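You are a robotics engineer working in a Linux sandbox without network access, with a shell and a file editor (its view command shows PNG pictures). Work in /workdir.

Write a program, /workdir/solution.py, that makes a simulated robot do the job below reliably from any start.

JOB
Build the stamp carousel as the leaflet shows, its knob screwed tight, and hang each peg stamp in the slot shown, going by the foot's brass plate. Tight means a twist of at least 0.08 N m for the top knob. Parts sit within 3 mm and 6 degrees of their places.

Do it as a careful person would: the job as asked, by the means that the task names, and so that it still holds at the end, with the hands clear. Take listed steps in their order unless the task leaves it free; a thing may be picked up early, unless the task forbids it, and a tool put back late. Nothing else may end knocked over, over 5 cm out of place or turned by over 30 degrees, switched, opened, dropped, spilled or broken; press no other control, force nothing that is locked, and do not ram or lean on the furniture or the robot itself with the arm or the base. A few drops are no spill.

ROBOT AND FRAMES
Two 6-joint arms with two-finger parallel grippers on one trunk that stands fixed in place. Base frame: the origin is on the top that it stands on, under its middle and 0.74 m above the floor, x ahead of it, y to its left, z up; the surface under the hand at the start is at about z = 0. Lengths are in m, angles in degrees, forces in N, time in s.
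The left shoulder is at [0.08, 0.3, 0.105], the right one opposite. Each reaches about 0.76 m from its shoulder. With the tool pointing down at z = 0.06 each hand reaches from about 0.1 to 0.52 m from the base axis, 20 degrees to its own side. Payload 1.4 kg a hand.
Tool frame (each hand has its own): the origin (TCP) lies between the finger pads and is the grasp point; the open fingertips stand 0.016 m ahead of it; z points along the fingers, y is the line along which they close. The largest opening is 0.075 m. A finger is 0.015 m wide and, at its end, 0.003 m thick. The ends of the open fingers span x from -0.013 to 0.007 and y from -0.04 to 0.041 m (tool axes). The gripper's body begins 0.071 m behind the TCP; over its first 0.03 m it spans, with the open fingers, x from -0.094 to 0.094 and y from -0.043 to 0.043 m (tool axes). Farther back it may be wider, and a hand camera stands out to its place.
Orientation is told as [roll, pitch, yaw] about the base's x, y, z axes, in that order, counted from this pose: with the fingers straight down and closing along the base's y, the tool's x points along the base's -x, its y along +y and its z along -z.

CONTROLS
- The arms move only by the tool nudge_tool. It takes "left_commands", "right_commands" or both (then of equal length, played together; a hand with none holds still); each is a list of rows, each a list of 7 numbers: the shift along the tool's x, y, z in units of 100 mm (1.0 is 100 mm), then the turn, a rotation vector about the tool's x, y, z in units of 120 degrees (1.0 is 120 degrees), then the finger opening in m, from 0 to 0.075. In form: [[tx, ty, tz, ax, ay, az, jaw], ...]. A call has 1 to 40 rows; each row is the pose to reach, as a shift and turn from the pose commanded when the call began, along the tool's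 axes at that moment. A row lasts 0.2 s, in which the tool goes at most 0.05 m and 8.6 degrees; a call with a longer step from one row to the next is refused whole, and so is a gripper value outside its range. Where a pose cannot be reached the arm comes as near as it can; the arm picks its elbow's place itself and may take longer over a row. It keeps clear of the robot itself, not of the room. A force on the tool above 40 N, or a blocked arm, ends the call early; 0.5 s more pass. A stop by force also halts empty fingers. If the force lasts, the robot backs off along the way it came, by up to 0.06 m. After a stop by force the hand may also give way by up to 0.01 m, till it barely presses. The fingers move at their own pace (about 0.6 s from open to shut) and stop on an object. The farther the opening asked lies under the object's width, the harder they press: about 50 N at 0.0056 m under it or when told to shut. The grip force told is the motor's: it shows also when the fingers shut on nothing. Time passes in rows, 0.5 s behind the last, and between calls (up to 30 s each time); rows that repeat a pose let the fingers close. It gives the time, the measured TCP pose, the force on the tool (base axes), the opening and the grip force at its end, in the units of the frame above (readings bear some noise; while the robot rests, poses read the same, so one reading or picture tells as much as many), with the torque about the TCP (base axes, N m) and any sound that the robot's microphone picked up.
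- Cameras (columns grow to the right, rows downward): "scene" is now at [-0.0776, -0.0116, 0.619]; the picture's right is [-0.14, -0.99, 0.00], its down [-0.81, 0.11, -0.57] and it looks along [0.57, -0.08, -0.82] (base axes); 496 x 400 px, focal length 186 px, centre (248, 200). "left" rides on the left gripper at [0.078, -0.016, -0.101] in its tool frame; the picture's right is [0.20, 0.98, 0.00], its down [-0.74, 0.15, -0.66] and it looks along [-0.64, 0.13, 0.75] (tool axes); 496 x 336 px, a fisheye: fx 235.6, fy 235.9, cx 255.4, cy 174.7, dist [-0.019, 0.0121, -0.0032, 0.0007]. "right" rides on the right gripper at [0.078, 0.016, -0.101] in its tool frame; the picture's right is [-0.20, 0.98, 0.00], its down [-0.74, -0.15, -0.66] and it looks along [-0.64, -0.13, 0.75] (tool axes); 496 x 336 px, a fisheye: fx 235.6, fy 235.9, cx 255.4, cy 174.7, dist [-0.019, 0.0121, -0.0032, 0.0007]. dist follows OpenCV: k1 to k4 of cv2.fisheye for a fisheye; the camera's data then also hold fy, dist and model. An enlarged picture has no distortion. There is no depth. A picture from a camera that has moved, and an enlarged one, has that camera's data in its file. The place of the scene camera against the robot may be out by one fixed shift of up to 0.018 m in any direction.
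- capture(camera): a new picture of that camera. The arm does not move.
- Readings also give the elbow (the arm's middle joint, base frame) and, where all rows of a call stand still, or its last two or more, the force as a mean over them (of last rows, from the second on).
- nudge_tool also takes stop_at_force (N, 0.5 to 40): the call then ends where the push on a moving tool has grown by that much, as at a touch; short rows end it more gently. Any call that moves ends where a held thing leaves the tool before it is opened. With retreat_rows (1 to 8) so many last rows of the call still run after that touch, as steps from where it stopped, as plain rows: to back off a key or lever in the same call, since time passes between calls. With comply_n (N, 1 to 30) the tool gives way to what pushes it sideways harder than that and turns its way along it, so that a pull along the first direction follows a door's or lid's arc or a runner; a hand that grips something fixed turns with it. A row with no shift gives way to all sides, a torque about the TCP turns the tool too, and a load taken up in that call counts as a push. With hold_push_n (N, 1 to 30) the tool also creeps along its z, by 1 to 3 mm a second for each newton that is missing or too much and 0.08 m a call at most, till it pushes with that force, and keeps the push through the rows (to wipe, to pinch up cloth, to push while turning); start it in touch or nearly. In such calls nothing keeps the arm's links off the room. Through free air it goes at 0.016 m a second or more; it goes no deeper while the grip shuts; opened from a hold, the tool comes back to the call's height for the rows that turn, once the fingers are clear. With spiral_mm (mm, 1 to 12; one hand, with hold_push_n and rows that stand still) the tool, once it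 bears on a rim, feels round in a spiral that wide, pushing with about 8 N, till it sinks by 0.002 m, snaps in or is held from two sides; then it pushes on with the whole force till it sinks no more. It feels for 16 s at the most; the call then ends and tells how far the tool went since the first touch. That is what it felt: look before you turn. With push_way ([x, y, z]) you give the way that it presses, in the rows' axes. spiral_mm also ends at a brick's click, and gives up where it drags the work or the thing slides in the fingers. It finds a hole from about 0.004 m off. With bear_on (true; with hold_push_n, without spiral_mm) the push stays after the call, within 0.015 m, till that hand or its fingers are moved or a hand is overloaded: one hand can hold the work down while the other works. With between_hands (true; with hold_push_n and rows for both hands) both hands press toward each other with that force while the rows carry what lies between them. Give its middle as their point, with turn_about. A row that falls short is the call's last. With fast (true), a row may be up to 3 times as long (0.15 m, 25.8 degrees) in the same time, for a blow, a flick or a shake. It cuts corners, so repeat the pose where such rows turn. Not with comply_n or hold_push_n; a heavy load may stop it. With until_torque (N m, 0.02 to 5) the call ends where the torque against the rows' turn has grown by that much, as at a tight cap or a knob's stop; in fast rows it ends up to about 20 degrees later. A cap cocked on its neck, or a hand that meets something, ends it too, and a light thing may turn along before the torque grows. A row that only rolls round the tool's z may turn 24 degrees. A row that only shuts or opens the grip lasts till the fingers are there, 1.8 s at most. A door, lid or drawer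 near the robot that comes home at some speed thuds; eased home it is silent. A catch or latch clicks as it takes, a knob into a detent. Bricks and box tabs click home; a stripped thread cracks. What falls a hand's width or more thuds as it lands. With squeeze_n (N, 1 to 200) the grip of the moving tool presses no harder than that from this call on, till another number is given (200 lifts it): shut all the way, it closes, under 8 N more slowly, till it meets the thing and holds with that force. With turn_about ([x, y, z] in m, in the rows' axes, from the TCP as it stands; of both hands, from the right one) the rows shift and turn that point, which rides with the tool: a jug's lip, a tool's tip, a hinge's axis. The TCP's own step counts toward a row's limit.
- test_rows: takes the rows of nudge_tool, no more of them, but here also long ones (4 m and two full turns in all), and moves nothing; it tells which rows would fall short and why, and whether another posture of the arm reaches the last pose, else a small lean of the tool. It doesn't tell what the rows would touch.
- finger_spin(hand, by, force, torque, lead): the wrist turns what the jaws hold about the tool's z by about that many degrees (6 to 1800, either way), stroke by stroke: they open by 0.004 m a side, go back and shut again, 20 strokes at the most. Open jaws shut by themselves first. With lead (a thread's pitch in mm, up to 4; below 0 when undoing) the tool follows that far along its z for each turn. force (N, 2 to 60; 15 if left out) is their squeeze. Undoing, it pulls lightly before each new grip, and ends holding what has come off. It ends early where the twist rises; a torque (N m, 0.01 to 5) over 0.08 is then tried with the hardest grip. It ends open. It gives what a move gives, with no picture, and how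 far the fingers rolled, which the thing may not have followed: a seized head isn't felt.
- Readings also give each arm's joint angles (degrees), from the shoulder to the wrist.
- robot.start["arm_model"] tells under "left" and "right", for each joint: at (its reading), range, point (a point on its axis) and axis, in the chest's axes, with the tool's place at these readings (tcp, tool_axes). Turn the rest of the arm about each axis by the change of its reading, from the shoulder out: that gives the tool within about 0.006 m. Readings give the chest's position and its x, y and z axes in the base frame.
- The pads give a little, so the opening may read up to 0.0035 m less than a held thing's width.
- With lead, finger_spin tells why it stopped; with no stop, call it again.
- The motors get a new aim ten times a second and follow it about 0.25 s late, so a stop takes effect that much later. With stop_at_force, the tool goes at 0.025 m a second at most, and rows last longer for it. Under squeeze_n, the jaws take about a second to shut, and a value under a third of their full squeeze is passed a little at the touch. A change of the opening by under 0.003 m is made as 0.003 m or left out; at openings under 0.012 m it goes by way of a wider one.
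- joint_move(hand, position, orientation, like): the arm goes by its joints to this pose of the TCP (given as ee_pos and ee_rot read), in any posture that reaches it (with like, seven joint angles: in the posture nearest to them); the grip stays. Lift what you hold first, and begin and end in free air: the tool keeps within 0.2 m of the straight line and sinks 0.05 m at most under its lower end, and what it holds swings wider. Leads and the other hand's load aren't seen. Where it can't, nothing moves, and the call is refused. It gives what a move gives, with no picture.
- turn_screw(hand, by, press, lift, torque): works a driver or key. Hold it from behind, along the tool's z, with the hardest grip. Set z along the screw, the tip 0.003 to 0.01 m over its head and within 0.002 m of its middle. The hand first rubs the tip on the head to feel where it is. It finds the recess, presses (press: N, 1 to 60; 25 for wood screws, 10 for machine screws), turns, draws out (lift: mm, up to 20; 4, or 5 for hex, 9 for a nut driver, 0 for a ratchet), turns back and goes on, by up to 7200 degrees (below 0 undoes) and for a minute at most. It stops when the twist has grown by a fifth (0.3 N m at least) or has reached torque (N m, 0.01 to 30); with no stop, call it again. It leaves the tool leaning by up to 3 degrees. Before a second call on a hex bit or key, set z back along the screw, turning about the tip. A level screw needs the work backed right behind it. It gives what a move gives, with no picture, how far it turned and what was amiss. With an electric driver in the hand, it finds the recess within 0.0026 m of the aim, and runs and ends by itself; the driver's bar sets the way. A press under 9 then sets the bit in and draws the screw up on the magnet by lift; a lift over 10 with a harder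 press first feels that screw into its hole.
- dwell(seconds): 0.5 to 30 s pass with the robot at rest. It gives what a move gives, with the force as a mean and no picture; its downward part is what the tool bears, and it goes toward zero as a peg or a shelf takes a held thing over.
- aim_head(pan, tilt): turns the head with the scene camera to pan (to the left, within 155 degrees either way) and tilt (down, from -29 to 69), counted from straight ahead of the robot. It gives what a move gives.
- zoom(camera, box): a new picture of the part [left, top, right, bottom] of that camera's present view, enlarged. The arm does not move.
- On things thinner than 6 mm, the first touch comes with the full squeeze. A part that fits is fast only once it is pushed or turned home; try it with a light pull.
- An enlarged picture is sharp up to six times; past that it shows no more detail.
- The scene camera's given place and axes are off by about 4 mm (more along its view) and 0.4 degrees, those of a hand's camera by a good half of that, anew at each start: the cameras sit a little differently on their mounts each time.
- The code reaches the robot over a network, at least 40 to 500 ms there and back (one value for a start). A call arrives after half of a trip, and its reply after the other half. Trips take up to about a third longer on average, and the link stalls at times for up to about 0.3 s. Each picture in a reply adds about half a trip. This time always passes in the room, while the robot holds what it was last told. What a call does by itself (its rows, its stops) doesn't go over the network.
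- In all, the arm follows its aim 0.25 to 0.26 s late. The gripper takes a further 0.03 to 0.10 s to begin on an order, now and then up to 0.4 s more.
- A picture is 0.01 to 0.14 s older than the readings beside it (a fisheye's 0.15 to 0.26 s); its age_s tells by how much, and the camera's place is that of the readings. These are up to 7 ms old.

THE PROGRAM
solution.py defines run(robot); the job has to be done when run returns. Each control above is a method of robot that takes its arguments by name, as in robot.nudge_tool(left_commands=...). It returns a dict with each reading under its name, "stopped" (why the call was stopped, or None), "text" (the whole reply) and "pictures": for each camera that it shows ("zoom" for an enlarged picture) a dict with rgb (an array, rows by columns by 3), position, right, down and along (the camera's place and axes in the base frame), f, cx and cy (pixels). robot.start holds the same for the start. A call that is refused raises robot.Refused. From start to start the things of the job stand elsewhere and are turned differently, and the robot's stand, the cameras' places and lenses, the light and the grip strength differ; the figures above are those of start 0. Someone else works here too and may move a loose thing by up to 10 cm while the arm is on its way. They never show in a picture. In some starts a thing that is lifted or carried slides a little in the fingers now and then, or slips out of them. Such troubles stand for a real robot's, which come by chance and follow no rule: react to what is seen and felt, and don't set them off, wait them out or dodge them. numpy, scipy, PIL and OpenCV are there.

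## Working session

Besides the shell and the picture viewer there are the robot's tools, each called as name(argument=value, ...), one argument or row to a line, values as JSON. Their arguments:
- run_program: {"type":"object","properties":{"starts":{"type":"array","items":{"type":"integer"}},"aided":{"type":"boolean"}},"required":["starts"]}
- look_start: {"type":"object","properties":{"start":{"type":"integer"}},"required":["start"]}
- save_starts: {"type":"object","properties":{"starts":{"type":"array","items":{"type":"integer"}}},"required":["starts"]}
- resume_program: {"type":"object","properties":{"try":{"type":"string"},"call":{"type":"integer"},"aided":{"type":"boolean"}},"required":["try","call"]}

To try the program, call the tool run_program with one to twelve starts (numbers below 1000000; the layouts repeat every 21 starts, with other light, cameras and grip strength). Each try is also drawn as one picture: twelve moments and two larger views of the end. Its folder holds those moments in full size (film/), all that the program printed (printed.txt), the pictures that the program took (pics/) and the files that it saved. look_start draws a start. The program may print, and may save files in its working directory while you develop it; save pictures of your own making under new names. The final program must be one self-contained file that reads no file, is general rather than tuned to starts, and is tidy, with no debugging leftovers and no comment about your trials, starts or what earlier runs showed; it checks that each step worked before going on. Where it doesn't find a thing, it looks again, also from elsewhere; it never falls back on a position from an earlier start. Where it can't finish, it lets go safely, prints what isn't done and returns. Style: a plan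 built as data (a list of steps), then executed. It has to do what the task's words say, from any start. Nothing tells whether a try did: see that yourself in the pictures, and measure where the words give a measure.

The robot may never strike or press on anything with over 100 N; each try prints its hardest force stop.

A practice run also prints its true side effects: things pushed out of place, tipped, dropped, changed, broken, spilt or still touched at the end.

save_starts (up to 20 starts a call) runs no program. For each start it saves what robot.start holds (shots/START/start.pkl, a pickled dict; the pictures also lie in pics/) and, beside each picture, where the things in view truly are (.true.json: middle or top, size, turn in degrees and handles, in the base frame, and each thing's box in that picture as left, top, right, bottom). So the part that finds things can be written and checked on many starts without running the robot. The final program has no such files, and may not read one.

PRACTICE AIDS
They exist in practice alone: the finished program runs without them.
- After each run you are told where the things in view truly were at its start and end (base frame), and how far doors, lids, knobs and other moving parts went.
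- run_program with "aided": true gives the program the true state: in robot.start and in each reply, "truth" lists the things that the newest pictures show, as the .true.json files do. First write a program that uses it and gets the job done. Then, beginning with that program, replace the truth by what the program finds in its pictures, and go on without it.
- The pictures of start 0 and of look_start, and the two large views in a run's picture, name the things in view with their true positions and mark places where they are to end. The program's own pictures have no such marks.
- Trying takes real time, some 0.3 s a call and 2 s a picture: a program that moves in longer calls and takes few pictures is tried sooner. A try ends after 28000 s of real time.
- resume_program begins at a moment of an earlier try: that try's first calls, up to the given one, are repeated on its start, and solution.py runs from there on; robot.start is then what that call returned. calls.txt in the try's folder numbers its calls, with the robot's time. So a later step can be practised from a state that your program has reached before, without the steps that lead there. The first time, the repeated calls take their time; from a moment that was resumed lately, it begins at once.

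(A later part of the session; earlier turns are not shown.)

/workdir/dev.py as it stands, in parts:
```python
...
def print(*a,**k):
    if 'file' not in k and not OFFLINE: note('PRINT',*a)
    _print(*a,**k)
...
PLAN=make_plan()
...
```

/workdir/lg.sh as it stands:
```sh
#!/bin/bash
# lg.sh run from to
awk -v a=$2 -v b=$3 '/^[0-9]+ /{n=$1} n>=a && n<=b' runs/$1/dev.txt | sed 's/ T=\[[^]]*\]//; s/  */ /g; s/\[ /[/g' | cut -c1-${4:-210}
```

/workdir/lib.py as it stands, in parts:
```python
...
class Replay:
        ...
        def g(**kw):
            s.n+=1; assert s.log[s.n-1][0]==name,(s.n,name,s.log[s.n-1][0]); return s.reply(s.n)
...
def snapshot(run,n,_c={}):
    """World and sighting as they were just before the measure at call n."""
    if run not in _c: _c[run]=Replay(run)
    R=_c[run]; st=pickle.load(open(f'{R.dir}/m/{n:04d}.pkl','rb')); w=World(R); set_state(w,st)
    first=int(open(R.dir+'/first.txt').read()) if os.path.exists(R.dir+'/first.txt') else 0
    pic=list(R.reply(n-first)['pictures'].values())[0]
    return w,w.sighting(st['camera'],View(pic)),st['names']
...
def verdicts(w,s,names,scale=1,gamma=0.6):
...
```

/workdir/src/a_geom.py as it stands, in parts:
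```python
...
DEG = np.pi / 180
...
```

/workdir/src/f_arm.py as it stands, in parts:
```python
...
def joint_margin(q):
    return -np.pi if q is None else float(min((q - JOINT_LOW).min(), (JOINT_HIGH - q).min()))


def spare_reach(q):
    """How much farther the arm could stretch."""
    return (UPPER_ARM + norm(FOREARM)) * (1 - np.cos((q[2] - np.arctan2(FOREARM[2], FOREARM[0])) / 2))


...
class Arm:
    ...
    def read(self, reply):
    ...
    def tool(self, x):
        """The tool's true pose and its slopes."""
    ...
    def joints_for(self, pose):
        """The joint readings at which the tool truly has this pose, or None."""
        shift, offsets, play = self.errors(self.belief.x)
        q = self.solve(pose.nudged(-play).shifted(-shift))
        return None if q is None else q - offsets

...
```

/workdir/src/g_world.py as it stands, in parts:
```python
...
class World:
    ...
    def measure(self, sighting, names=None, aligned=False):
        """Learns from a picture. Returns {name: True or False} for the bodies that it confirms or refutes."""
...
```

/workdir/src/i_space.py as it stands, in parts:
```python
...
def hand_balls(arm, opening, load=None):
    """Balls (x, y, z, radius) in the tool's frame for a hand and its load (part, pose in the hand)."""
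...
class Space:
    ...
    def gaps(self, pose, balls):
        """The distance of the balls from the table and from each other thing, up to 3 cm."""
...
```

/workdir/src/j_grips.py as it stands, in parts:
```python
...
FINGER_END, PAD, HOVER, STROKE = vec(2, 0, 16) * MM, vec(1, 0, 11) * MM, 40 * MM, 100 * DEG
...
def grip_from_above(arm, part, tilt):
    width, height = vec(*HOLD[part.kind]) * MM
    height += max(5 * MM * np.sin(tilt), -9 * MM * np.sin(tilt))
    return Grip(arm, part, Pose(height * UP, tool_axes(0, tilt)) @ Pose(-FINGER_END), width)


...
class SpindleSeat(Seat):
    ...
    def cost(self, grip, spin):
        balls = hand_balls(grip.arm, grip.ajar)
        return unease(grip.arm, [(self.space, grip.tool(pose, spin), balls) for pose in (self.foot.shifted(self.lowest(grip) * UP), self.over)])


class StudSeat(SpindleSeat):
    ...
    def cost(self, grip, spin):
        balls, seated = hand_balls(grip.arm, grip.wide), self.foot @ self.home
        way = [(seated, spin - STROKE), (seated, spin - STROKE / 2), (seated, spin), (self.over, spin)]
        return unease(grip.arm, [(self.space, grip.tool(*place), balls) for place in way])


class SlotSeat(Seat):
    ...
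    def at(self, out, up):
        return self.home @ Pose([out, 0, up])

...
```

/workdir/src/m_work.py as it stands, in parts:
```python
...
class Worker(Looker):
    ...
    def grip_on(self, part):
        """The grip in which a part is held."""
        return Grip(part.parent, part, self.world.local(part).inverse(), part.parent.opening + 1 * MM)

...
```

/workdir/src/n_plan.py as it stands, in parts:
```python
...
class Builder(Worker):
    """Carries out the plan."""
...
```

run_program(
  starts=[3,4,5,6,7,8],
)

```text
start 3: the program ran to its end; ended at 1140 s after 578 calls; force stops 0; side effects: none; picture: runs/024_start3/film.png
truly, at the start (base frame, m): carousel foot middle [0.34, 0.037, 0.073], turned -91.0 degrees; brass collar middle [0.497, 0.301, 0.004], turned 155.0 degrees; spindle sleeve middle [0.415, 0.201, 0.018], turned -160.0 degrees; large slotted wheel middle [0.419, -0.228, 0.009], turned -90.0 degrees; spindle sleeve middle [0.498, 0.11, 0.018], turned 154.0 degrees; small slotted wheel middle [0.171, 0.001, 0.009], turned -73.0 degrees; brass collar middle [0.467, 0.173, 0.004], turned -169.0 degrees; large red peg stamp middle [0.167, 0.112, 0.027], turned -165.0 degrees; large orange peg stamp middle [0.265, 0.173, 0.027], turned 179.0 degrees; large yellow peg stamp middle [0.223, 0.298, 0.027], turned 163.0 degrees; large green peg stamp middle [0.445, 0.014, 0.027], turned 171.0 degrees; large teal peg stamp middle [0.218, 0.132, 0.027], turned 168.0 degrees; large blue peg stamp middle [0.364, 0.224, 0.027], turned 164.0 degrees; large purple peg stamp middle [0.356, 0.133, 0.027], turned 176.0 degrees; large pink peg stamp middle [0.427, 0.278, 0.027], turned -177.0 degrees; small white peg stamp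 middle [0.25, -0.161, 0.024], turned -174.0 degrees
truly, at the end (base frame, m): carousel foot middle [0.34, 0.037, 0.073], turned -91.0 degrees; brass collar middle [0.34, 0.037, 0.132], turned 93.0 degrees; large slotted wheel middle [0.341, 0.037, 0.065], turned -90.0 degrees; small slotted wheel middle [0.34, 0.037, 0.119], turned -91.0 degrees; large red peg stamp middle [0.28, 0.012, 0.053], turned 138.0 degrees; large orange peg stamp middle [0.315, -0.023, 0.053], turned 175.0 degrees; large yellow peg stamp middle [0.366, -0.023, 0.053], turned 73.0 degrees; large green peg stamp middle [0.401, 0.012, 0.053], turned 158.0 degrees; large teal peg stamp middle [0.402, 0.061, 0.053], turned -160.0 degrees; large blue peg stamp middle [0.367, 0.097, 0.053], turned 71.0 degrees; large purple peg stamp middle [0.316, 0.098, 0.053], turned 167.0 degrees; large pink peg stamp middle [0.281, 0.063, 0.053], turned 159.0 degrees; small white peg stamp middle [0.303, 0.038, 0.109], turned -106.0 degrees; small black peg stamp middle [0.34, -0.001, 0.109], turned -72.0 degrees; small grey peg stamp middle [0.378, 0.036, 0.109], turned -102.0 degrees; small brown peg stamp middle [0.342, 0.075, 0.109], turned -110.0 degrees
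The carousel is built.

start 4: the program ran to its end; ended at 947 s after 570 calls; force stops 0; side effects: none; picture: runs/024_start4/film.png
truly, at the start (base frame, m): carousel foot middle [0.325, 0.025, 0.073], turned -86.0 degrees; brass collar middle [0.478, 0.172, 0.004], turned 171.0 degrees; spindle sleeve middle [0.371, 0.136, 0.018], turned -178.0 degrees; large slotted wheel middle [0.42, -0.197, 0.009], turned -90.0 degrees; spindle sleeve middle [0.499, -0.027, 0.018], turned -145.0 degrees; small slotted wheel middle [0.162, -0.057, 0.009], turned -119.0 degrees; brass collar middle [0.444, 0.233, 0.004], turned 150.0 degrees; large red peg stamp middle [0.212, 0.076, 0.027], turned 154.0 degrees; large orange peg stamp middle [0.208, 0.14, 0.027], turned 165.0 degrees; large yellow peg stamp middle [0.207, 0.255, 0.027], turned -155.0 degrees; large green peg stamp middle [0.462, 0.049, 0.027], turned 146.0 degrees; large teal peg stamp middle [0.264, 0.149, 0.027], turned -176.0 degrees; large blue peg stamp middle [0.356, 0.192, 0.027], turned 179.0 degrees; large purple peg stamp middle [0.284, 0.214, 0.027], turned 147.0 degrees; large pink peg stamp middle [0.335, 0.29, 0.027], turned 161.0 degrees; small white peg stamp middle [0.249, -0.161, 0.024], turned -156.0 degrees
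truly, at the end (base frame, m): carousel foot middle [0.325, 0.025, 0.073], turned -86.0 degrees; large slotted wheel middle [0.325, 0.025, 0.065], turned -86.0 degrees; small slotted wheel middle [0.325, 0.025, 0.119], turned -86.0 degrees; brass collar middle [0.325, 0.025, 0.132], turned 125.0 degrees; large red peg stamp middle [0.267, -0.005, 0.053], turned 108.0 degrees; large orange peg stamp middle [0.304, -0.037, 0.053], turned 166.0 degrees; large yellow peg stamp middle [0.355, -0.033, 0.053], turned 140.0 degrees; large green peg stamp middle [0.387, 0.005, 0.053], turned 169.0 degrees; large teal peg stamp middle [0.384, 0.054, 0.053], turned -139.0 degrees; large blue peg stamp middle [0.346, 0.087, 0.053], turned 101.0 degrees; large purple peg stamp middle [0.295, 0.083, 0.053], turned 104.0 degrees; large pink peg stamp middle [0.263, 0.046, 0.053], turned 142.0 degrees; small white peg stamp middle [0.288, 0.022, 0.109], turned 177.0 degrees; small black peg stamp middle [0.328, -0.013, 0.109], turned -119.0 degrees; small grey peg stamp middle [0.363, 0.028, 0.109], turned -175.0 degrees; small brown peg stamp middle [0.322, 0.063, 0.109], turned -71.0 degrees
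The carousel is built.

start 5: the program ran to its end; ended at 1047 s after 603 calls; force stops 0; side effects: none; picture: runs/024_start5/film.png
truly, at the start (base frame, m): carousel foot middle [0.326, 0.022, 0.073], turned -84.0 degrees; brass collar middle [0.461, 0.22, 0.004], turned -179.0 degrees; spindle sleeve middle [0.427, 0.17, 0.018], turned 175.0 degrees; large slotted wheel middle [0.425, -0.188, 0.009], turned -95.0 degrees; spindle sleeve middle [0.492, 0.007, 0.018], turned 157.0 degrees; small slotted wheel middle [0.167, -0.051, 0.009], turned -99.0 degrees; brass collar middle [0.391, 0.243, 0.004], turned -146.0 degrees; large red peg stamp middle [0.204, 0.071, 0.027], turned 145.0 degrees; large orange peg stamp middle [0.259, 0.191, 0.027], turned -153.0 degrees; large yellow peg stamp middle [0.171, 0.176, 0.027], turned -177.0 degrees; large green peg stamp middle [0.344, 0.125, 0.027], turned -174.0 degrees; large teal peg stamp middle [0.249, 0.14, 0.027], turned -176.0 degrees; large blue peg stamp middle [0.338, 0.232, 0.027], turned 160.0 degrees; large purple peg stamp middle [0.341, 0.179, 0.027], turned -161.0 degrees; large pink peg stamp middle [0.229, 0.298, 0.027], turned 155.0 degrees; small white peg stamp middle [0.218, -0.151, 0.024], turned -172.0 degrees
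truly, at the end (base frame, m): carousel foot middle [0.326, 0.021, 0.073], turned -84.0 degrees; brass collar middle [0.326, 0.021, 0.132], turned 157.0 degrees; large slotted wheel middle [0.326, 0.021, 0.065], turned -84.0 degrees; small slotted wheel middle [0.326, 0.022, 0.119], turned -84.0 degrees; large red peg stamp middle [0.269, -0.01, 0.053], turned 104.0 degrees; large orange peg stamp middle [0.308, -0.041, 0.053], turned 149.0 degrees; large yellow peg stamp middle [0.357, -0.036, 0.053], turned -159.0 degrees; large green peg stamp middle [0.389, 0.003, 0.053], turned -82.0 degrees; large teal peg stamp middle [0.384, 0.053, 0.053], turned -86.0 degrees; large blue peg stamp middle [0.345, 0.084, 0.053], turned 74.0 degrees; large purple peg stamp middle [0.296, 0.079, 0.053], turned 157.0 degrees; large pink peg stamp middle [0.264, 0.041, 0.053], turned 118.0 degrees; small white peg stamp middle [0.289, 0.018, 0.109], turned 175.0 degrees; small black peg stamp middle [0.33, -0.016, 0.109], turned -119.0 degrees; small grey peg stamp middle [0.363, 0.026, 0.109], turned -126.0 degrees; small brown peg stamp middle [0.323, 0.059, 0.109], turned 159.0 degrees
the lower collar: collar2 is not under the hand
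the large teal stamp: teal not found in its place
The carousel is built.

start 6: the program ran to its end; ended at 952 s after 565 calls; force stops 0; side effects: none; picture: runs/024_start6/film.png
truly, at the start (base frame, m): carousel foot middle [0.32, 0.022, 0.073], turned -101.0 degrees; brass collar middle [0.462, 0.242, 0.004], turned -169.0 degrees; spindle sleeve middle [0.436, 0.138, 0.018], turned 166.0 degrees; large slotted wheel middle [0.414, -0.198, 0.009], turned -87.0 degrees; spindle sleeve middle [0.497, 0.005, 0.018], turned 162.0 degrees; small slotted wheel middle [0.156, 0.004, 0.009], turned -77.0 degrees; brass collar middle [0.397, 0.262, 0.004], turned 173.0 degrees; large red peg stamp middle [0.253, 0.18, 0.027], turned -150.0 degrees; large orange peg stamp middle [0.389, 0.215, 0.027], turned -175.0 degrees; large yellow peg stamp middle [0.199, 0.257, 0.027], turned -151.0 degrees; large green peg stamp middle [0.346, 0.122, 0.027], turned 167.0 degrees; large teal peg stamp middle [0.196, 0.11, 0.027], turned -171.0 degrees; large blue peg stamp middle [0.332, 0.189, 0.027], turned -143.0 degrees; large purple peg stamp middle [0.145, 0.135, 0.027], turned 164.0 degrees; large pink peg stamp middle [0.286, 0.28, 0.027], turned -163.0 degrees; small white peg stamp middle [0.168, -0.197, 0.024], turned 163.0 degrees
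truly, at the end (base frame, m): carousel foot middle [0.32, 0.022, 0.073], turned -101.0 degrees; brass collar middle [0.32, 0.021, 0.132], turned 149.0 degrees; large slotted wheel middle [0.32, 0.021, 0.065], turned -10.0 degrees; small slotted wheel middle [0.32, 0.022, 0.119], turned -102.0 degrees; large red peg stamp middle [0.256, 0.008, 0.053], turned -108.0 degrees; large orange peg stamp middle [0.285, -0.034, 0.053], turned 91.0 degrees; large yellow peg stamp middle [0.334, -0.042, 0.053], turned 129.0 degrees; large green peg stamp middle [0.375, -0.013, 0.053], turned -115.0 degrees; large teal peg stamp middle [0.384, 0.035, 0.053], turned -140.0 degrees; large blue peg stamp middle [0.355, 0.076, 0.053], turned -95.0 degrees; large purple peg stamp middle [0.306, 0.085, 0.053], turned 137.0 degrees; large pink peg stamp middle [0.265, 0.057, 0.053], turned 164.0 degrees; small white peg stamp middle [0.283, 0.029, 0.109], turned -129.0 degrees; small black peg stamp middle [0.313, -0.016, 0.109], turned -70.0 degrees; small grey peg stamp middle [0.356, 0.014, 0.109], turned -81.0 degrees; small brown peg stamp middle [0.327, 0.059, 0.109], turned 147.0 degrees
the small black stamp: black needs a second look
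The carousel is built.

start 7: the program ran to its end; ended at 1094 s after 603 calls; force stops 0; side effects: none; picture: runs/024_start7/film.png
truly, at the start (base frame, m): carousel foot middle [0.297, 0.026, 0.073], turned -76.0 degrees; brass collar middle [0.486, 0.19, 0.004], turned 165.0 degrees; spindle sleeve middle [0.416, 0.141, 0.018], turned 174.0 degrees; large slotted wheel middle [0.417, -0.175, 0.009], turned -96.0 degrees; spindle sleeve middle [0.506, 0.049, 0.018], turned -159.0 degrees; small slotted wheel middle [0.231, -0.129, 0.009], turned -83.0 degrees; brass collar middle [0.435, 0.227, 0.004], turned -150.0 degrees; large red peg stamp middle [0.176, 0.141, 0.027], turned 146.0 degrees; large orange peg stamp middle [0.25, 0.179, 0.027], turned 156.0 degrees; large yellow peg stamp middle [0.156, 0.199, 0.027], turned 175.0 degrees; large green peg stamp middle [0.339, 0.132, 0.027], turned -177.0 degrees; large teal peg stamp middle [0.403, 0.048, 0.027], turned 177.0 degrees; large blue peg stamp middle [0.317, 0.224, 0.027], turned -163.0 degrees; large purple peg stamp middle [0.23, 0.259, 0.027], turned 164.0 degrees; large pink peg stamp middle [0.317, 0.28, 0.027], turned -176.0 degrees; small white peg stamp middle [0.171, -0.22, 0.024], turned 154.0 degrees
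truly, at the end (base frame, m): carousel foot middle [0.297, 0.026, 0.073], turned -76.0 degrees; brass collar middle [0.297, 0.025, 0.132], turned 149.0 degrees; large slotted wheel middle [0.297, 0.026, 0.065], turned -76.0 degrees; small slotted wheel middle [0.296, 0.026, 0.119], turned -76.0 degrees; large red peg stamp middle [0.245, -0.014, 0.053], turned 112.0 degrees; large orange peg stamp middle [0.288, -0.039, 0.053], turned 105.0 degrees; large yellow peg stamp middle [0.336, -0.026, 0.053], turned 141.0 degrees; large green peg stamp middle [0.361, 0.016, 0.053], turned -114.0 degrees; large blue peg stamp middle [0.306, 0.09, 0.053], turned 109.0 degrees; large purple peg stamp middle [0.258, 0.078, 0.053], turned 101.0 degrees; large pink peg stamp middle [0.232, 0.036, 0.053], turned 167.0 degrees; small white peg stamp middle [0.26, 0.017, 0.109], turned 169.0 degrees; small black peg stamp middle [0.306, -0.01, 0.109], turned -57.0 degrees; small grey peg stamp middle [0.332, 0.035, 0.109], turned -121.0 degrees; small brown peg stamp middle [0.287, 0.062, 0.109], turned -20.0 degrees; top knob middle [0.297, 0.026, 0.148], turned -127.0 degrees
the small brown stamp: brown needs another grip
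The carousel is built.

start 8: the program ran to its end; ended at 1055 s after 573 calls; force stops 0; side effects: none; picture: runs/024_start8/film.png
truly, at the start (base frame, m): carousel foot middle [0.353, 0.012, 0.073], turned -90.0 degrees; brass collar middle [0.496, 0.29, 0.004], turned -152.0 degrees; spindle sleeve middle [0.374, 0.12, 0.018], turned -159.0 degrees; large slotted wheel middle [0.423, -0.201, 0.009], turned -98.0 degrees; spindle sleeve middle [0.371, 0.169, 0.018], turned -178.0 degrees; small slotted wheel middle [0.193, -0.058, 0.009], turned -77.0 degrees; brass collar middle [0.476, 0.181, 0.004], turned 160.0 degrees; large red peg stamp middle [0.211, 0.194, 0.027], turned 176.0 degrees; large orange peg stamp middle [0.356, 0.249, 0.027], turned 169.0 degrees; large yellow peg stamp middle [0.15, 0.164, 0.027], turned 150.0 degrees; large green peg stamp middle [0.22, 0.082, 0.027], turned 143.0 degrees; large teal peg stamp middle [0.274, 0.187, 0.027], turned 155.0 degrees; large blue peg stamp middle [0.208, 0.142, 0.027], turned -179.0 degrees; large purple peg stamp middle [0.253, 0.282, 0.027], turned -142.0 degrees; large pink peg stamp middle [0.409, 0.213, 0.027], turned -161.0 degrees; small white peg stamp middle [0.267, -0.176, 0.024], turned 177.0 degrees
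truly, at the end (base frame, m): carousel foot middle [0.3, 0.02, 0.073], turned -90.0 degrees; brass collar middle [0.301, 0.019, 0.132], turned -164.0 degrees; large slotted wheel middle [0.301, 0.02, 0.065], turned -90.0 degrees; small slotted wheel middle [0.3, 0.02, 0.119], turned -90.0 degrees; large red peg stamp middle [0.24, -0.006, 0.053], turned -151.0 degrees; large orange peg stamp middle [0.277, -0.041, 0.053], turned 86.0 degrees; large yellow peg stamp middle [0.326, -0.041, 0.053], turned -177.0 degrees; large green peg stamp middle [0.361, -0.005, 0.053], turned 172.0 degrees; large teal peg stamp middle [0.361, 0.044, 0.053], turned 177.0 degrees; large blue peg stamp middle [0.326, 0.08, 0.053], turned 119.0 degrees; large purple peg stamp middle [0.275, 0.08, 0.053], turned 141.0 degrees; large pink peg stamp middle [0.24, 0.044, 0.053], turned -173.0 degrees; small white peg stamp middle [0.263, 0.019, 0.109], turned 158.0 degrees; small black peg stamp middle [0.3, -0.018, 0.109], turned -113.0 degrees; small grey peg stamp middle [0.338, 0.02, 0.109], turned -169.0 degrees; small brown peg stamp middle [0.3, 0.057, 0.109], turned -168.0 degrees
The carousel is built.
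```

```bash
cd /workdir; for s in 3 4 5 6 7 8; do echo == $s; grep 'FAILED\|PRINT\|^find.*@' runs/024_start$s/dev.txt | cut -c1-200; grep 'DONE the knob\|END' runs/024_start$s/dev.txt | cut -c1-150; done; ls -la --time-style=full-iso runs/024_start*/log.pkl runs/024_start*/start.pkl | awk '{print $7,$9}'
```

```text
== 3
PRINT The carousel is built.
END finding the parts calls 38 real 90 cpu 15
END making room calls 0 real 5 cpu 3
END the inspection calls 2 real 4 cpu 0
END the inspection calls 2 real 3 cpu 0
DONE the knob off [-0.4 -0.2  0.5] [0. 0. 0.] wheel [-0.1  0.1  0.9] calls 121 real 937 cpu 6
END the inspection calls 2 real 4 cpu 0
END clearing the hands calls 0 real 0 cpu 0
== 4
PRINT The carousel is built.
END finding the parts calls 38 real 84 cpu 15
END making room calls 0 real 6 cpu 3
END the inspection calls 2 real 3 cpu 0
END the inspection calls 2 real 3 cpu 0
DONE the knob off [-0.2  0.   0.3] [0. 0. 0.] wheel [0.1 0.1 0.1] calls 119 real 858 cpu 5
END the inspection calls 2 real 4 cpu 0
END clearing the hands calls 0 real 0 cpu 0
== 5
PRINT the lower collar: collar2 is not under the hand
find scene collar2:1.00@[399.7 243.8   0. ][0. 0. 1.]
find left collar2:0.99@[399.5 243.8   0. ][0. 0. 1.]
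find left teal:1.00@[194.7  92.4   0. ][0. 0. 1.]
PRINT the large teal stamp: teal not found in its place
find right teal:0.99@[194.5  92.4   0. ][0. 0. 1.]
PRINT The carousel is built.
END finding the parts calls 38 real 76 cpu 15
END making room calls 0 real 6 cpu 3
END the inspection calls 2 real 3 cpu 0
END the inspection calls 2 real 3 cpu 0
DONE the knob off [-0.4 -0.4  0.3] [0. 0. 0.] wheel [0.  0.  0.5] calls 119 real 851 cpu 5
END the inspection calls 2 real 4 cpu 0
END clearing the hands calls 0 real 0 cpu 0
== 6
PRINT the small black stamp: black needs a second look
PRINT The carousel is built.
END finding the parts calls 38 real 75 cpu 14
END making room calls 0 real 6 cpu 3
END the inspection calls 2 real 3 cpu 0
END the inspection calls 2 real 3 cpu 0
DONE the knob off [-0.2 -0.3  0.4] [0. 0. 0.] wheel [-0.1  0.1 -0.2] calls 119 real 859 cpu 5
END the inspection calls 2 real 4 cpu 1
END clearing the hands calls 0 real 0 cpu 0
== 7
PRINT the small brown stamp: brown needs another grip
PRINT The carousel is built.
END finding the parts calls 38 real 87 cpu 15
END making room calls 0 real 7 cpu 3
END the inspection calls 2 real 3 cpu 0
END the inspection calls 2 real 4 cpu 1
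DONE the knob off [-0.4 -0.   0.8] [0. 0. 0.] wheel [ 0.1 -0.1  0.4] calls 119 real 929 cpu 4
END the inspection calls 2 real 4 cpu 0
END clearing the hands calls 0 real 0 cpu 0
== 8
find scene foot:0.89@[300.4  20.7   0. ][0. 0. 1.]
PRINT The carousel is built.
END finding the parts calls 38 real 94 cpu 19
END making room calls 0 real 3 cpu 3
END the inspection calls 2 real 3 cpu 0
END the inspection calls 2 real 4 cpu 1
DONE the knob off [ 0.1 -0.5  0.5] [0. 0. 0.] wheel [-0.3 -0.1  0. ] calls 118 real 895 cpu 5
END the inspection calls 2 real 4 cpu 0
END clearing the hands calls 0 real 0 cpu 0
16:46:56.515697573 runs/024_start3/log.pkl
16:16:21.194546967 runs/024_start3/start.pkl
16:43:44.759688406 runs/024_start4/log.pkl
16:16:23.072643066 runs/024_start4/start.pkl
16:45:24.931693194 runs/024_start5/log.pkl
16:16:34.669378776 runs/024_start5/start.pkl
16:43:52.579688779 runs/024_start6/log.pkl
16:16:33.423610417 runs/024_start6/start.pkl
16:46:50.707697295 runs/024_start7/log.pkl
16:16:22.444988210 runs/024_start7/start.pkl
16:45:54.523694609 runs/024_start8/log.pkl
16:16:23.095082959 runs/024_start8/start.pkl
```

```bash
cd /workdir && ./lg.sh 024_start8 1 42 170 | cut -c1-170; echo; grep -B8 -A3 'is not under' runs/024_start5/dev.txt | sed 's/ T=\[[^]]*\]//; s/  */ /g; s/\[ /[/g' | cut -c1-190
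```

```text
2 move left 12 t=4.3 at=[221.3 359.7 249.7] miss=[-1.3 0.3 0.3 -0.2 -0.2 -0.3] w=74.9 F=[-0.2, 0.2, -0.3] 
3 move right 12 t=7.5 at=[219.1 -357.9 250.6] miss=[0.9 -2.1 -0.6 0. -0.3 -0.1] w=74.9 F=[0.3, 0.3, 0.8] 
find scene foot:0.90 lwheel:1.00 swheel:0.99 red:1.00 orange:1.00 yellow:1.00 green:0.98 teal:1.00 blue:1.00 purple:1.00 pink:1.00 brown:0.93 black:0.99 white:0.97 grey:1
11 move left 10 t=22.5 at=[239. 218.7 191.6] miss=[1. 1.2 -1.6 0.1 0. 0.2] w=74.9 F=[-0.6, -0.3, 0.2] 
12 see left full n=68 low= dtool=[0. 0. 0. 0. 0. 0.]
12 see left full n=288 low= dtool=[-3.3 1.2 0.4 -0.3 -1. 2.2]
13 move left 8 t=25.8 at=[390.3 181.1 188.1] miss=[-0.3 -1.1 1.9 0.1 0.1 -0.1] w=74.9 F=[0.8, 0.0, -0.2] 
14 see left full n=67 low= dtool=[-0. 0.1 0.2 0. -0. 0. ]
14 see left full n=225 low= dtool=[0.5 0.8 -0.6 0. 0.1 0.1]
15 move left 15 t=30.3 at=[359.1 90.3 210.1] miss=[0.8 -0.4 -0.1 0.1 0.2 0.1] w=74.9 F=[-0.3, 0.8, -0.2] 
16 see left full n=66 low= dtool=[-0.2 0. -0. -0. 0. -0. ]
16 see left full n=161 low= dtool=[-0.7 -2.3 -1.5 -0. -0. -0.1]
17 move left 7 t=33.0 at=[230.2 19.8 192.7] miss=[-0.1 0.6 -2.5 -0.1 0.2 -0. ] w=74.9 F=[0.7, -0.1, 1.3] 
18 see left full n=68 low= dtool=[-0.1 -0. -0. -0. -0. -0. ]
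18 see left full n=271 low=foot:0.26/56! dtool=[-0.6 0.1 -1.9 0.3 -0.1 -0.1]
19 move left 13 t=37.3 at=[210.6 120.3 140.3] miss=[-0.3 -0.4 0.8 -0. -0. -0.1] w=74.9 F=[0.1, -0.4, 1.5] 
20 see left full n=67 low= dtool=[0. -0. 0. -0. -0. -0.]
20 see left full n=235 low=foot:0.10/32! dtool=[1.1 1.6 -1.9 0.3 -0.2 0.1]
21 move left 15 t=42.1 at=[218.3 359.5 249.4] miss=[1. -0.3 1.5 -0.3 -0.1 0.1] w=74.9 F=[0.1, 0.2, -1.2] 
22 move right 10 t=44.8 at=[240.8 -219.6 189.9] miss=[-0.8 -0.4 0.1 -0.2 0.5 0.2] w=74.9 F=[0.4, 0.7, 0.5] 
23 see right full n=66 low= dtool=[0. 0. 0. 0. 0. 0.]
23 see right full n=227 low=foot:0.13/16! dtool=[-0.8 -5.9 -6.5 -2.2 3.3 0.4]
24 move right 8 t=48.6 at=[390.9 -181.1 189.9] miss=[-0.9 1.1 0.1 0.1 0.1 0.4] w=74.9 F=[0.5, -0.5, -0.1] 
25 see right full n=64 low= dtool=[0.1 0.1 0. 0. -0. 0. ]
25 see right full n=194 low=foot:0.18/37!,purple:0.65/7 dtool=[-0.4 1.1 3.7 0.2 0.4 -0.1]
26 move right 15 t=53.4 at=[359. -90.3 208.8] miss=[0.9 0.3 0.7 -0.2 -0.4 -0.4] w=74.9 F=[-1.1, -1.4, -1.1] 
27 see right full n=67 low= dtool=[0. 0. -0. -0. -0. 0.]
27 see right full n=123 low=foot:0.00/14! dtool=[-0.1 -0.7 -1.4 -0.7 0.6 0.4]
28 move right 8 t=56.5 at=[229.6 -20.6 190.7] miss=[0.8 0.5 -0.3 0.4 0.2 -0.2] w=74.9 F=[0.7, 0.6, 0.5] 
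29 see right full n=67 low= dtool=[-0. -0. -0. -0. -0. 0.]
29 see right full n=270 low=foot:0.14/47! dtool=[-1. -2.9 -2.3 -0.6 0.1 0.4]
30 move right 13 t=60.9 at=[210.1 -119.1 141.1] miss=[0.4 -0. 0.5 0.3 -0. 0.3] w=74.9 F=[0.9, 0.0, 1.2] 
31 see right full n=63 low= dtool=[0. 0. -0. -0. -0. 0.]
31 see right full n=259 low=foot:0.14/29! dtool=[1.5 -1.9 -1.2 -0.4 -0.1 -0.1]
32 move right 15 t=65.7 at=[218.2 -357.5 251.1] miss=[1. -1.5 -0.6 0. 0.2 -0.4] w=74.9 F=[-0.4, -0.5, 0.3] 
38 see scene zoom n=941 low=foot:0.18/109!
find scene foot:0.89@[300.4 20.7 0. ][0. 0. 1.]
END finding the parts calls 38 real 94 cpu 19
CHECKPOINT 39 finding the parts
END making room calls 0 real 3 cpu 3
CHECKPOINT 40 making room
===== collar2 left tilt 28 spin 350 cost 6.5/0.0 at [476.5 182.4 0. ] out [0. 0. 0.]
41 move left 17 t=79.3 at=[470.8 183.9 78.6] miss=[0.1 -0.5 -1.5 0.4 0.1 0.2] w=41.0 F=[-0.1, 0.3, 0.6] 
42 see left full n=93 low= dtool=[-0.4 -0.7 1.4 -0.2 -0.1 -0.2]

CHECKPOINT 39 finding the parts
END making room calls 0 real 6 cpu 3
CHECKPOINT 40 making room
===== collar2 left tilt 28 spin 0 cost 6.5/0.0 at [399.6 243.8 0. ] out [0. 0. 0.]
41 move left 14 t=68.8 at=[393.8 242.4 77.5] miss=[0. 1.4 -0.4 0. -0.1 0.2] w=40.9 F=[-1.3, 0.0, 0.2] 
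42 see left full n=188 low= dtool=[0.6 -0.1 0.8 -0.4 -0.2 -0. ]
43 move left 8 t=71.2 at=[393.2 242.8 34.5] miss=[0.3 0.1 -0.3 0.3 0.1 0.2] w=40.9 F=[0.3, 0.3, -0.2] 
44 see left zoom n=169 low= dtool=[1. -0.3 -0.4 -0. -0.1 0. ]
PRINT the lower collar: collar2 is not under the hand
45 move left 8 t=73.7 at=[394.3 243.6 76.6] miss=[-0.7 0.2 0.4 -0.1 -0. 0. ] w=40.9 F=[-0.6, 0.0, -0.9] 
46 move left 14 t=77.1 at=[220.3 361.5 248.8] miss=[-0.5 -1.4 1.1 -0.2 -0.2 -0.3] w=40.9 F=[0.5, -0.8, -1.0] 
52 see scene zoom n=1039 low=
```

```bash
cd /workdir && grep -B8 -A8 'second look' runs/024_start6/dev.txt | sed 's/ T=\[[^]]*\]//; s/  */ /g; s/\[ /[/g' | cut -c1-190; echo;  grep -B22 -A8 'another grip' runs/024_start7/dev.txt | sed 's/ T=\[[^]]*\]//; s/  */ /g; s/\[ /[/g' | cut -c1-190
```

```text
404 see right zoom n=270 low=sleeve1:0.00/7! dtool=[1. -1.7 -0.1 -0.2 -0.1 -0.2] held black 1.00/11 off=[1.9 -0.1 -1.3 0.1 3.4 -0.1] onfoot=[-0.5 60.8 93.4] lean=[0.2 -1.3]
405 move right 3 t=605.6 at=[310.5 -41.5 139.2] miss=[0.1 0.5 0.8 0.4 -0.3 -0.1] w=15.7 F=[1.1, 1.2, -0.5] 
406 move right 5 t=607.2 at=[312. -30.8 140.4] miss=[0.7 0.7 -0.4 -0.1 0.2 -0.1] w=15.6 F=[-1.4, -1.3, -1.1] 
407 move right 6 t=609.0 at=[314.3 -20.1 138.1] miss=[1.1 3.1 -0.1 0.5 0. 0. ] w=15.6 F=[-1.6, -2.5, -0.3] 
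408 move right 4 t=610.4 at=[315.4 -20.9 133.7] miss=[-0.5 0.7 0.1 0.3 -0.1 0. ] w=15.7 F=[1.2, 0.1, -0.2] 
409 move right 3 t=611.8 at=[315.4 -21. 133.8] miss=[0.1 0.1 -0. 0.2 -0. 0.1] w=25.7 F=[-1.2, 0.0, -1.4] 
410 move right 8 t=614.0 at=[315.9 -19.8 174.2] miss=[-0.7 -0.8 -0.3 -0.4 0.2 -0.2] w=25.7 F=[0.0, -0.8, -0.7] 
411 see right zoom n=266 low=black:0.29/11 dtool=[-0. 0.1 -0.7 -0.1 -0.1 0. ]
PRINT the small black stamp: black needs a second look
412 move right 16 t=619.4 at=[219.1 -359.4 251.4] miss=[0.6 -0.2 -0.7 -0.2 0.1 0. ] w=25.7 F=[0.9, -0.1, 1.2] 
413 move left 17 t=623.4 at=[314.8 -11.7 174.7] miss=[-0.2 0.5 -0.7 0.1 0.1 -0.2] w=25.7 F=[-0.6, 0.5, -1.1] 
414 see left full n=149 low= dtool=[-0.4 -1. 0.3 0.2 -0.1 -0. ]
415 see left zoom n=306 low= dtool=[0. -0.2 -0.2 0.1 -0. 0. ]
DONE the small black stamp off [-0.4 0.3 -0.1] [-0.1 -0.2 0. ] wheel [-0.1 -0.1 -0.1] calls 24 real 52 cpu 3
CHECKPOINT 416 the small black stamp
417 move left 17 t=629.1 at=[220.9 360.1 249.5] miss=[-0.6 0.9 0.4 -0.1 0.1 0.4] w=25.7 F=[-0.2, -1.0, -0.6] 
418 see scene zoom n=480 low=

365 move right 4 t=601.6 at=[258.7 20.6 136.8] miss=[-0.1 0.3 0.7 0.2 -0.5 -0.3] w=15.8 F=[0.6, 1.5, 0.3] 
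366 move right 3 t=603.2 at=[258.7 21.3 137. ] miss=[-0.6 -0.3 0.3 -0.2 -0.2 0.1] w=25.7 F=[0.2, 0.9, 0.8] 
367 move right 7 t=605.3 at=[260.5 23.6 179.4] miss=[-1.8 -2.3 -2.1 -0.5 0.3 0.2] w=25.7 F=[0.1, -0.1, -0.5] 
368 see right zoom n=370 low= dtool=[-0.1 -0. -0.6 -0.1 -0. -0. ]
DONE the small white stamp off [-0.3 0.2 0.1] [0. -0. 0.] wheel [-0.1 0.2 0.1] calls 22 real 37 cpu 2
CHECKPOINT 369 the small white stamp
===== brown right tilt 30 spin 0 cost 9.7/0.0 at [268.8 -263.9 0. ] out [0. 0. 0.]
370 move right 13 t=610.8 at=[260.9 -262.1 92.3] miss=[1.7 -1.3 -4.2 0.2 0.2 0.6] w=31.9 F=[-0.2, 0.6, 0.4] 
371 see right full n=102 low= dtool=[0.7 0.7 0.5 0.4 -0.3 -0.1]
372 move right 6 t=613.3 at=[260.8 -265.7 63.8] miss=[1.6 1.4 -0.4 -0.2 0.3 0.1] w=31.9 F=[0.7, 0.1, 0.6] 
373 see right zoom n=227 low= dtool=[-0.1 0.9 -0.3 0.1 -0. 0.1]
374 move right 4 t=615.2 at=[262.9 -264.9 46.5] miss=[-0.4 1.2 1. -0.1 0.3 -0. ] w=31.9 F=[0.9, 0.2, -0.4] 
375 move right 3 t=617.4 at=[263.2 -265. 45.6] miss=[-0.5 0.2 1.3 0. -0.2 -0.1] w=15.8 F=[-0.1, -0.2, 0.9] 
376 move right 6 t=619.3 at=[264.8 -263. 84. ] miss=[-1.7 -2.1 1.5 -0.1 0. -0.2] w=15.8 F=[-0.5, -0.5, 0.2] 
377 move right 9 t=621.9 at=[404.7 -242.6 105.2] miss=[-0.2 1.1 2.2 0.4 -0.3 0.4] w=15.8 F=[-0.6, 0.8, 1.0] 
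378 see right full n=55 low= dtool=[-0.1 -0.2 1.5 0.3 -0. -0. ] held brown 0.98/21 off=[0.2 0.7 -1.1 -0.5 1. 0.3] onfoot=[-39.8 292.1 61.9] lean=[-1.3 0.6]
379 see right zoom n=76 low= dtool=[0. -0. -0. -0. -0. 0.] held brown 0.99/77 off=[-0.9 0.7 -0.7 -0.6 0.2 0.3] onfoot=[-40.9 292.2 62.1] lean=[-0.5 0.6]
380 move right 7 t=625.1 at=[404.8 -240.8 54.3] miss=[-0.8 -0.5 -0.4 -0.4 -0.1 0. ] w=15.8 F=[-0.7, 0.1, -0.2] 
381 move right 5 t=626.8 at=[404.2 -240.5 42.9] miss=[-0.3 -0.7 -0.5 -0.1 -0. -0.2] w=15.8 F=[-1.7, -0.6, 2.7] 
382 move right 3 t=628.4 at=[404.2 -240.8 41.7] miss=[-0.1 -0.1 0.7 0.1 -0.2 -0.1] w=25.7 F=[0.1, 0.0, 0.3] 
383 move right 7 t=630.5 at=[403.7 -241.3 80.7] miss=[0.4 0.5 0.9 -0. 0.2 0. ] w=25.7 F=[-0.2, -0.8, -0.7] 
384 see right full n=81 low= dtool=[-0. 0.3 1.2 0.2 -0.1 0. ]
PRINT the small brown stamp: brown needs another grip
===== brown right tilt 30 spin 310 cost 10.0/0.4 at [409.4 -239.7 0. ] out [0. 0. 0.]
385 move right 9 t=633.8 at=[406.3 -235.8 86.8] miss=[-1.5 -0.1 -0.6 -0.2 0.1 -0.1] w=31.9 F=[-0.2, -0.7, -0.6] 
386 see right full n=79 low= dtool=[0. -0.2 0.6 -0. -0.1 -0.1]
387 move right 6 t=636.1 at=[405. -235.9 64.1] miss=[-0.5 0.4 -0.9 0.1 0.1 0. ] w=31.9 F=[0.3, -0.2, 0.9] 
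388 see right zoom n=127 low= dtool=[-0.3 0.8 1.2 0.3 -0.1 0. ]
389 move right 5 t=638.3 at=[403.6 -235.5 47.3] miss=[1.3 -0.3 -0.3 -0.2 0.1 -0. ] w=31.9 F=[-0.7, -0.7, 0.0] 
390 move right 3 t=639.6 at=[403.5 -235.5 47.3] miss=[1.3 -0.1 0.1 -0.1 0.1 -0. ] w=31.9 F=[-0.2, 0.0, 0.2] 
391 move right 3 t=641.0 at=[403.9 -236.2 45.9] miss=[1.1 -0.4 1.2 0.3 -0.1 -0.1] w=31.9 F=[0.3, 0.2, 0.2] 
```

```bash
cd /workdir && cat > t39.py <<'EOF'
exec(open('lib.py').read())
ims=[]
for a in sys.argv[1:]:
    run,n=a.split(':'); w,s,names=snapshot(run,int(n)); v=w.measure(s,names)
    print(a,{k:(v.get(k),round(t.share,2),round(t.count),round(t.against)) for k,t in w.tallies.items()})
    im=verdicts(w,s,list(w.tallies),1,0.6); ims.append(cv2.copyMakeBorder(im,0,496-im.shape[0],0,496-im.shape[1],0) if im.shape[1]<=496 else cv2.resize(im,(496,496)))
while len(ims)%3 and len(ims)>3: ims.append(0*ims[0])
cv2.imwrite('o.png',np.vstack([np.hstack(ims[i:i+3]) for i in range(0,len(ims),3)]))
EOF
python3 t39.py 024_start5:44 024_start6:404 024_start6:411
```

```text
024_start5:44 {'blue': (True, np.float64(0.98), 153, 2), 'collar1': (True, np.float64(0.97), 20, 0)}
024_start6:404 {'lwheel': (True, np.float64(0.9), 36, 0), 'swheel': (True, np.float64(0.92), 34, 0), 'red': (True, np.float64(1.0), 15, 0), 'orange': (True, np.float64(0.99), 48, 0), 'yellow': (True, np.float64(1.0), 67, 0), 'green': (True, np.float64(1.0), 37, 0), 'teal': (True, np.float64(1.0), 8, 0), 'black': (True, np.float64(1.0), 11, 0), 'white': (True, np.float64(0.68), 27, 7), 'sleeve1': (False, np.float64(0.0), 7, 6)}
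024_start6:411 {'foot': (True, np.float64(0.94), 6, 0), 'lwheel': (True, np.float64(0.8), 10, 1), 'swheel': (True, np.float64(0.95), 73, 0), 'red': (True, np.float64(0.93), 20, 0), 'orange': (True, np.float64(0.99), 30, 0), 'yellow': (True, np.float64(1.0), 55, 0), 'green': (True, np.float64(1.0), 28, 0), 'black': (None, np.float64(0.29), 11, 0), 'white': (True, np.float64(0.73), 33, 7), 'grey': (True, np.float64(0.91), 23, 2)}
```

View /workdir/o.png

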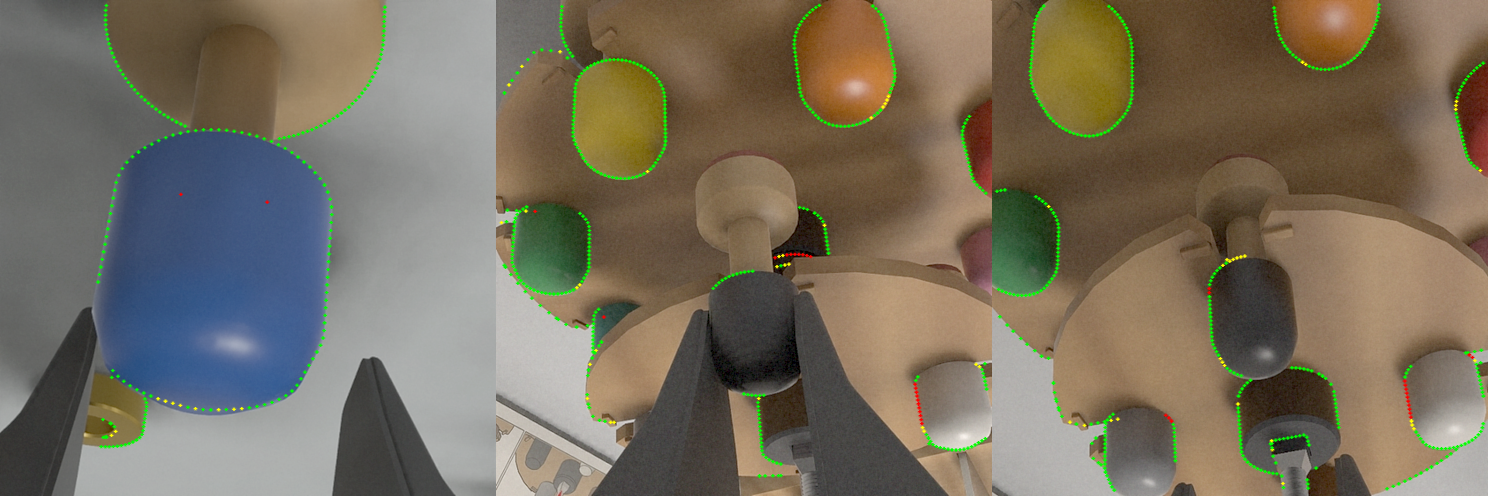

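```bash
cd /workdir && cat > t40.py <<'EOF'
exec(open('lib.py').read())
w,s,names=snapshot('024_start7',378); k=Builder(w); part=w.parts['brown']; job=[j for s in PLAN for j in s if 'brown' in j.name][0]
seat=job.seat(w,part); g=k.grip_on(part); g0=grip_from_above(g.arm,part,30*DEG)
print(g.tilt/DEG,g.width,g.height,g0.height,g0.width)
for G in (g,g0):
  c=np.array([seat.cost(G,t) for t in seat.spins]); print(np.round(c,1))
t=seat.spins[c.argmin()]
for out,up in ((0,0),(0,HOVER),(seat.entry,0.005),(seat.entry,HOVER)):
    pose=g0.tool(seat.wheel@seat.at(out,up),t); q=g.arm.joints_for(pose); print(q/DEG,joint_margin(q)/DEG,spare_reach(q),seat.space.gaps(pose,hand_balls(g.arm,g0.ajar)).min())
EOF
python3 t40.py
```

```text
29.916060891765966 0.016800000000000002 0.03068710469589462 0.0325 0.0172
[inf inf inf inf inf inf inf inf inf inf inf inf inf inf inf inf inf inf inf inf inf inf inf inf inf inf inf inf inf inf inf inf inf inf inf inf]
[15.6  inf  inf  inf  inf  inf  inf  inf  inf  inf  inf  inf  inf  inf  inf  inf  inf  inf  inf  inf  inf  inf  inf  inf  inf  inf  inf 15.  13.2 14.3 16.9 20.3 17.6 10.7  9.3 11. ]
[ 51.66  20.61  79.61  59.01  75.55 -28.26] 28.988362747076625 0.08291932238125976 0.0024499999999999817
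[ 51.66  21.98  68.5   68.75  75.55 -28.26] 19.254403460104882 0.057785668992022685 0.029898856360846836
[ 54.99  25.31  71.87  61.26  77.05 -25.18] 26.735260310664433 0.06497317344979031 0.009571326238548358
[ 54.99  27.07  61.18  70.21  77.05 -25.18] 17.7907828971729 0.04356418701814408 0.03
```

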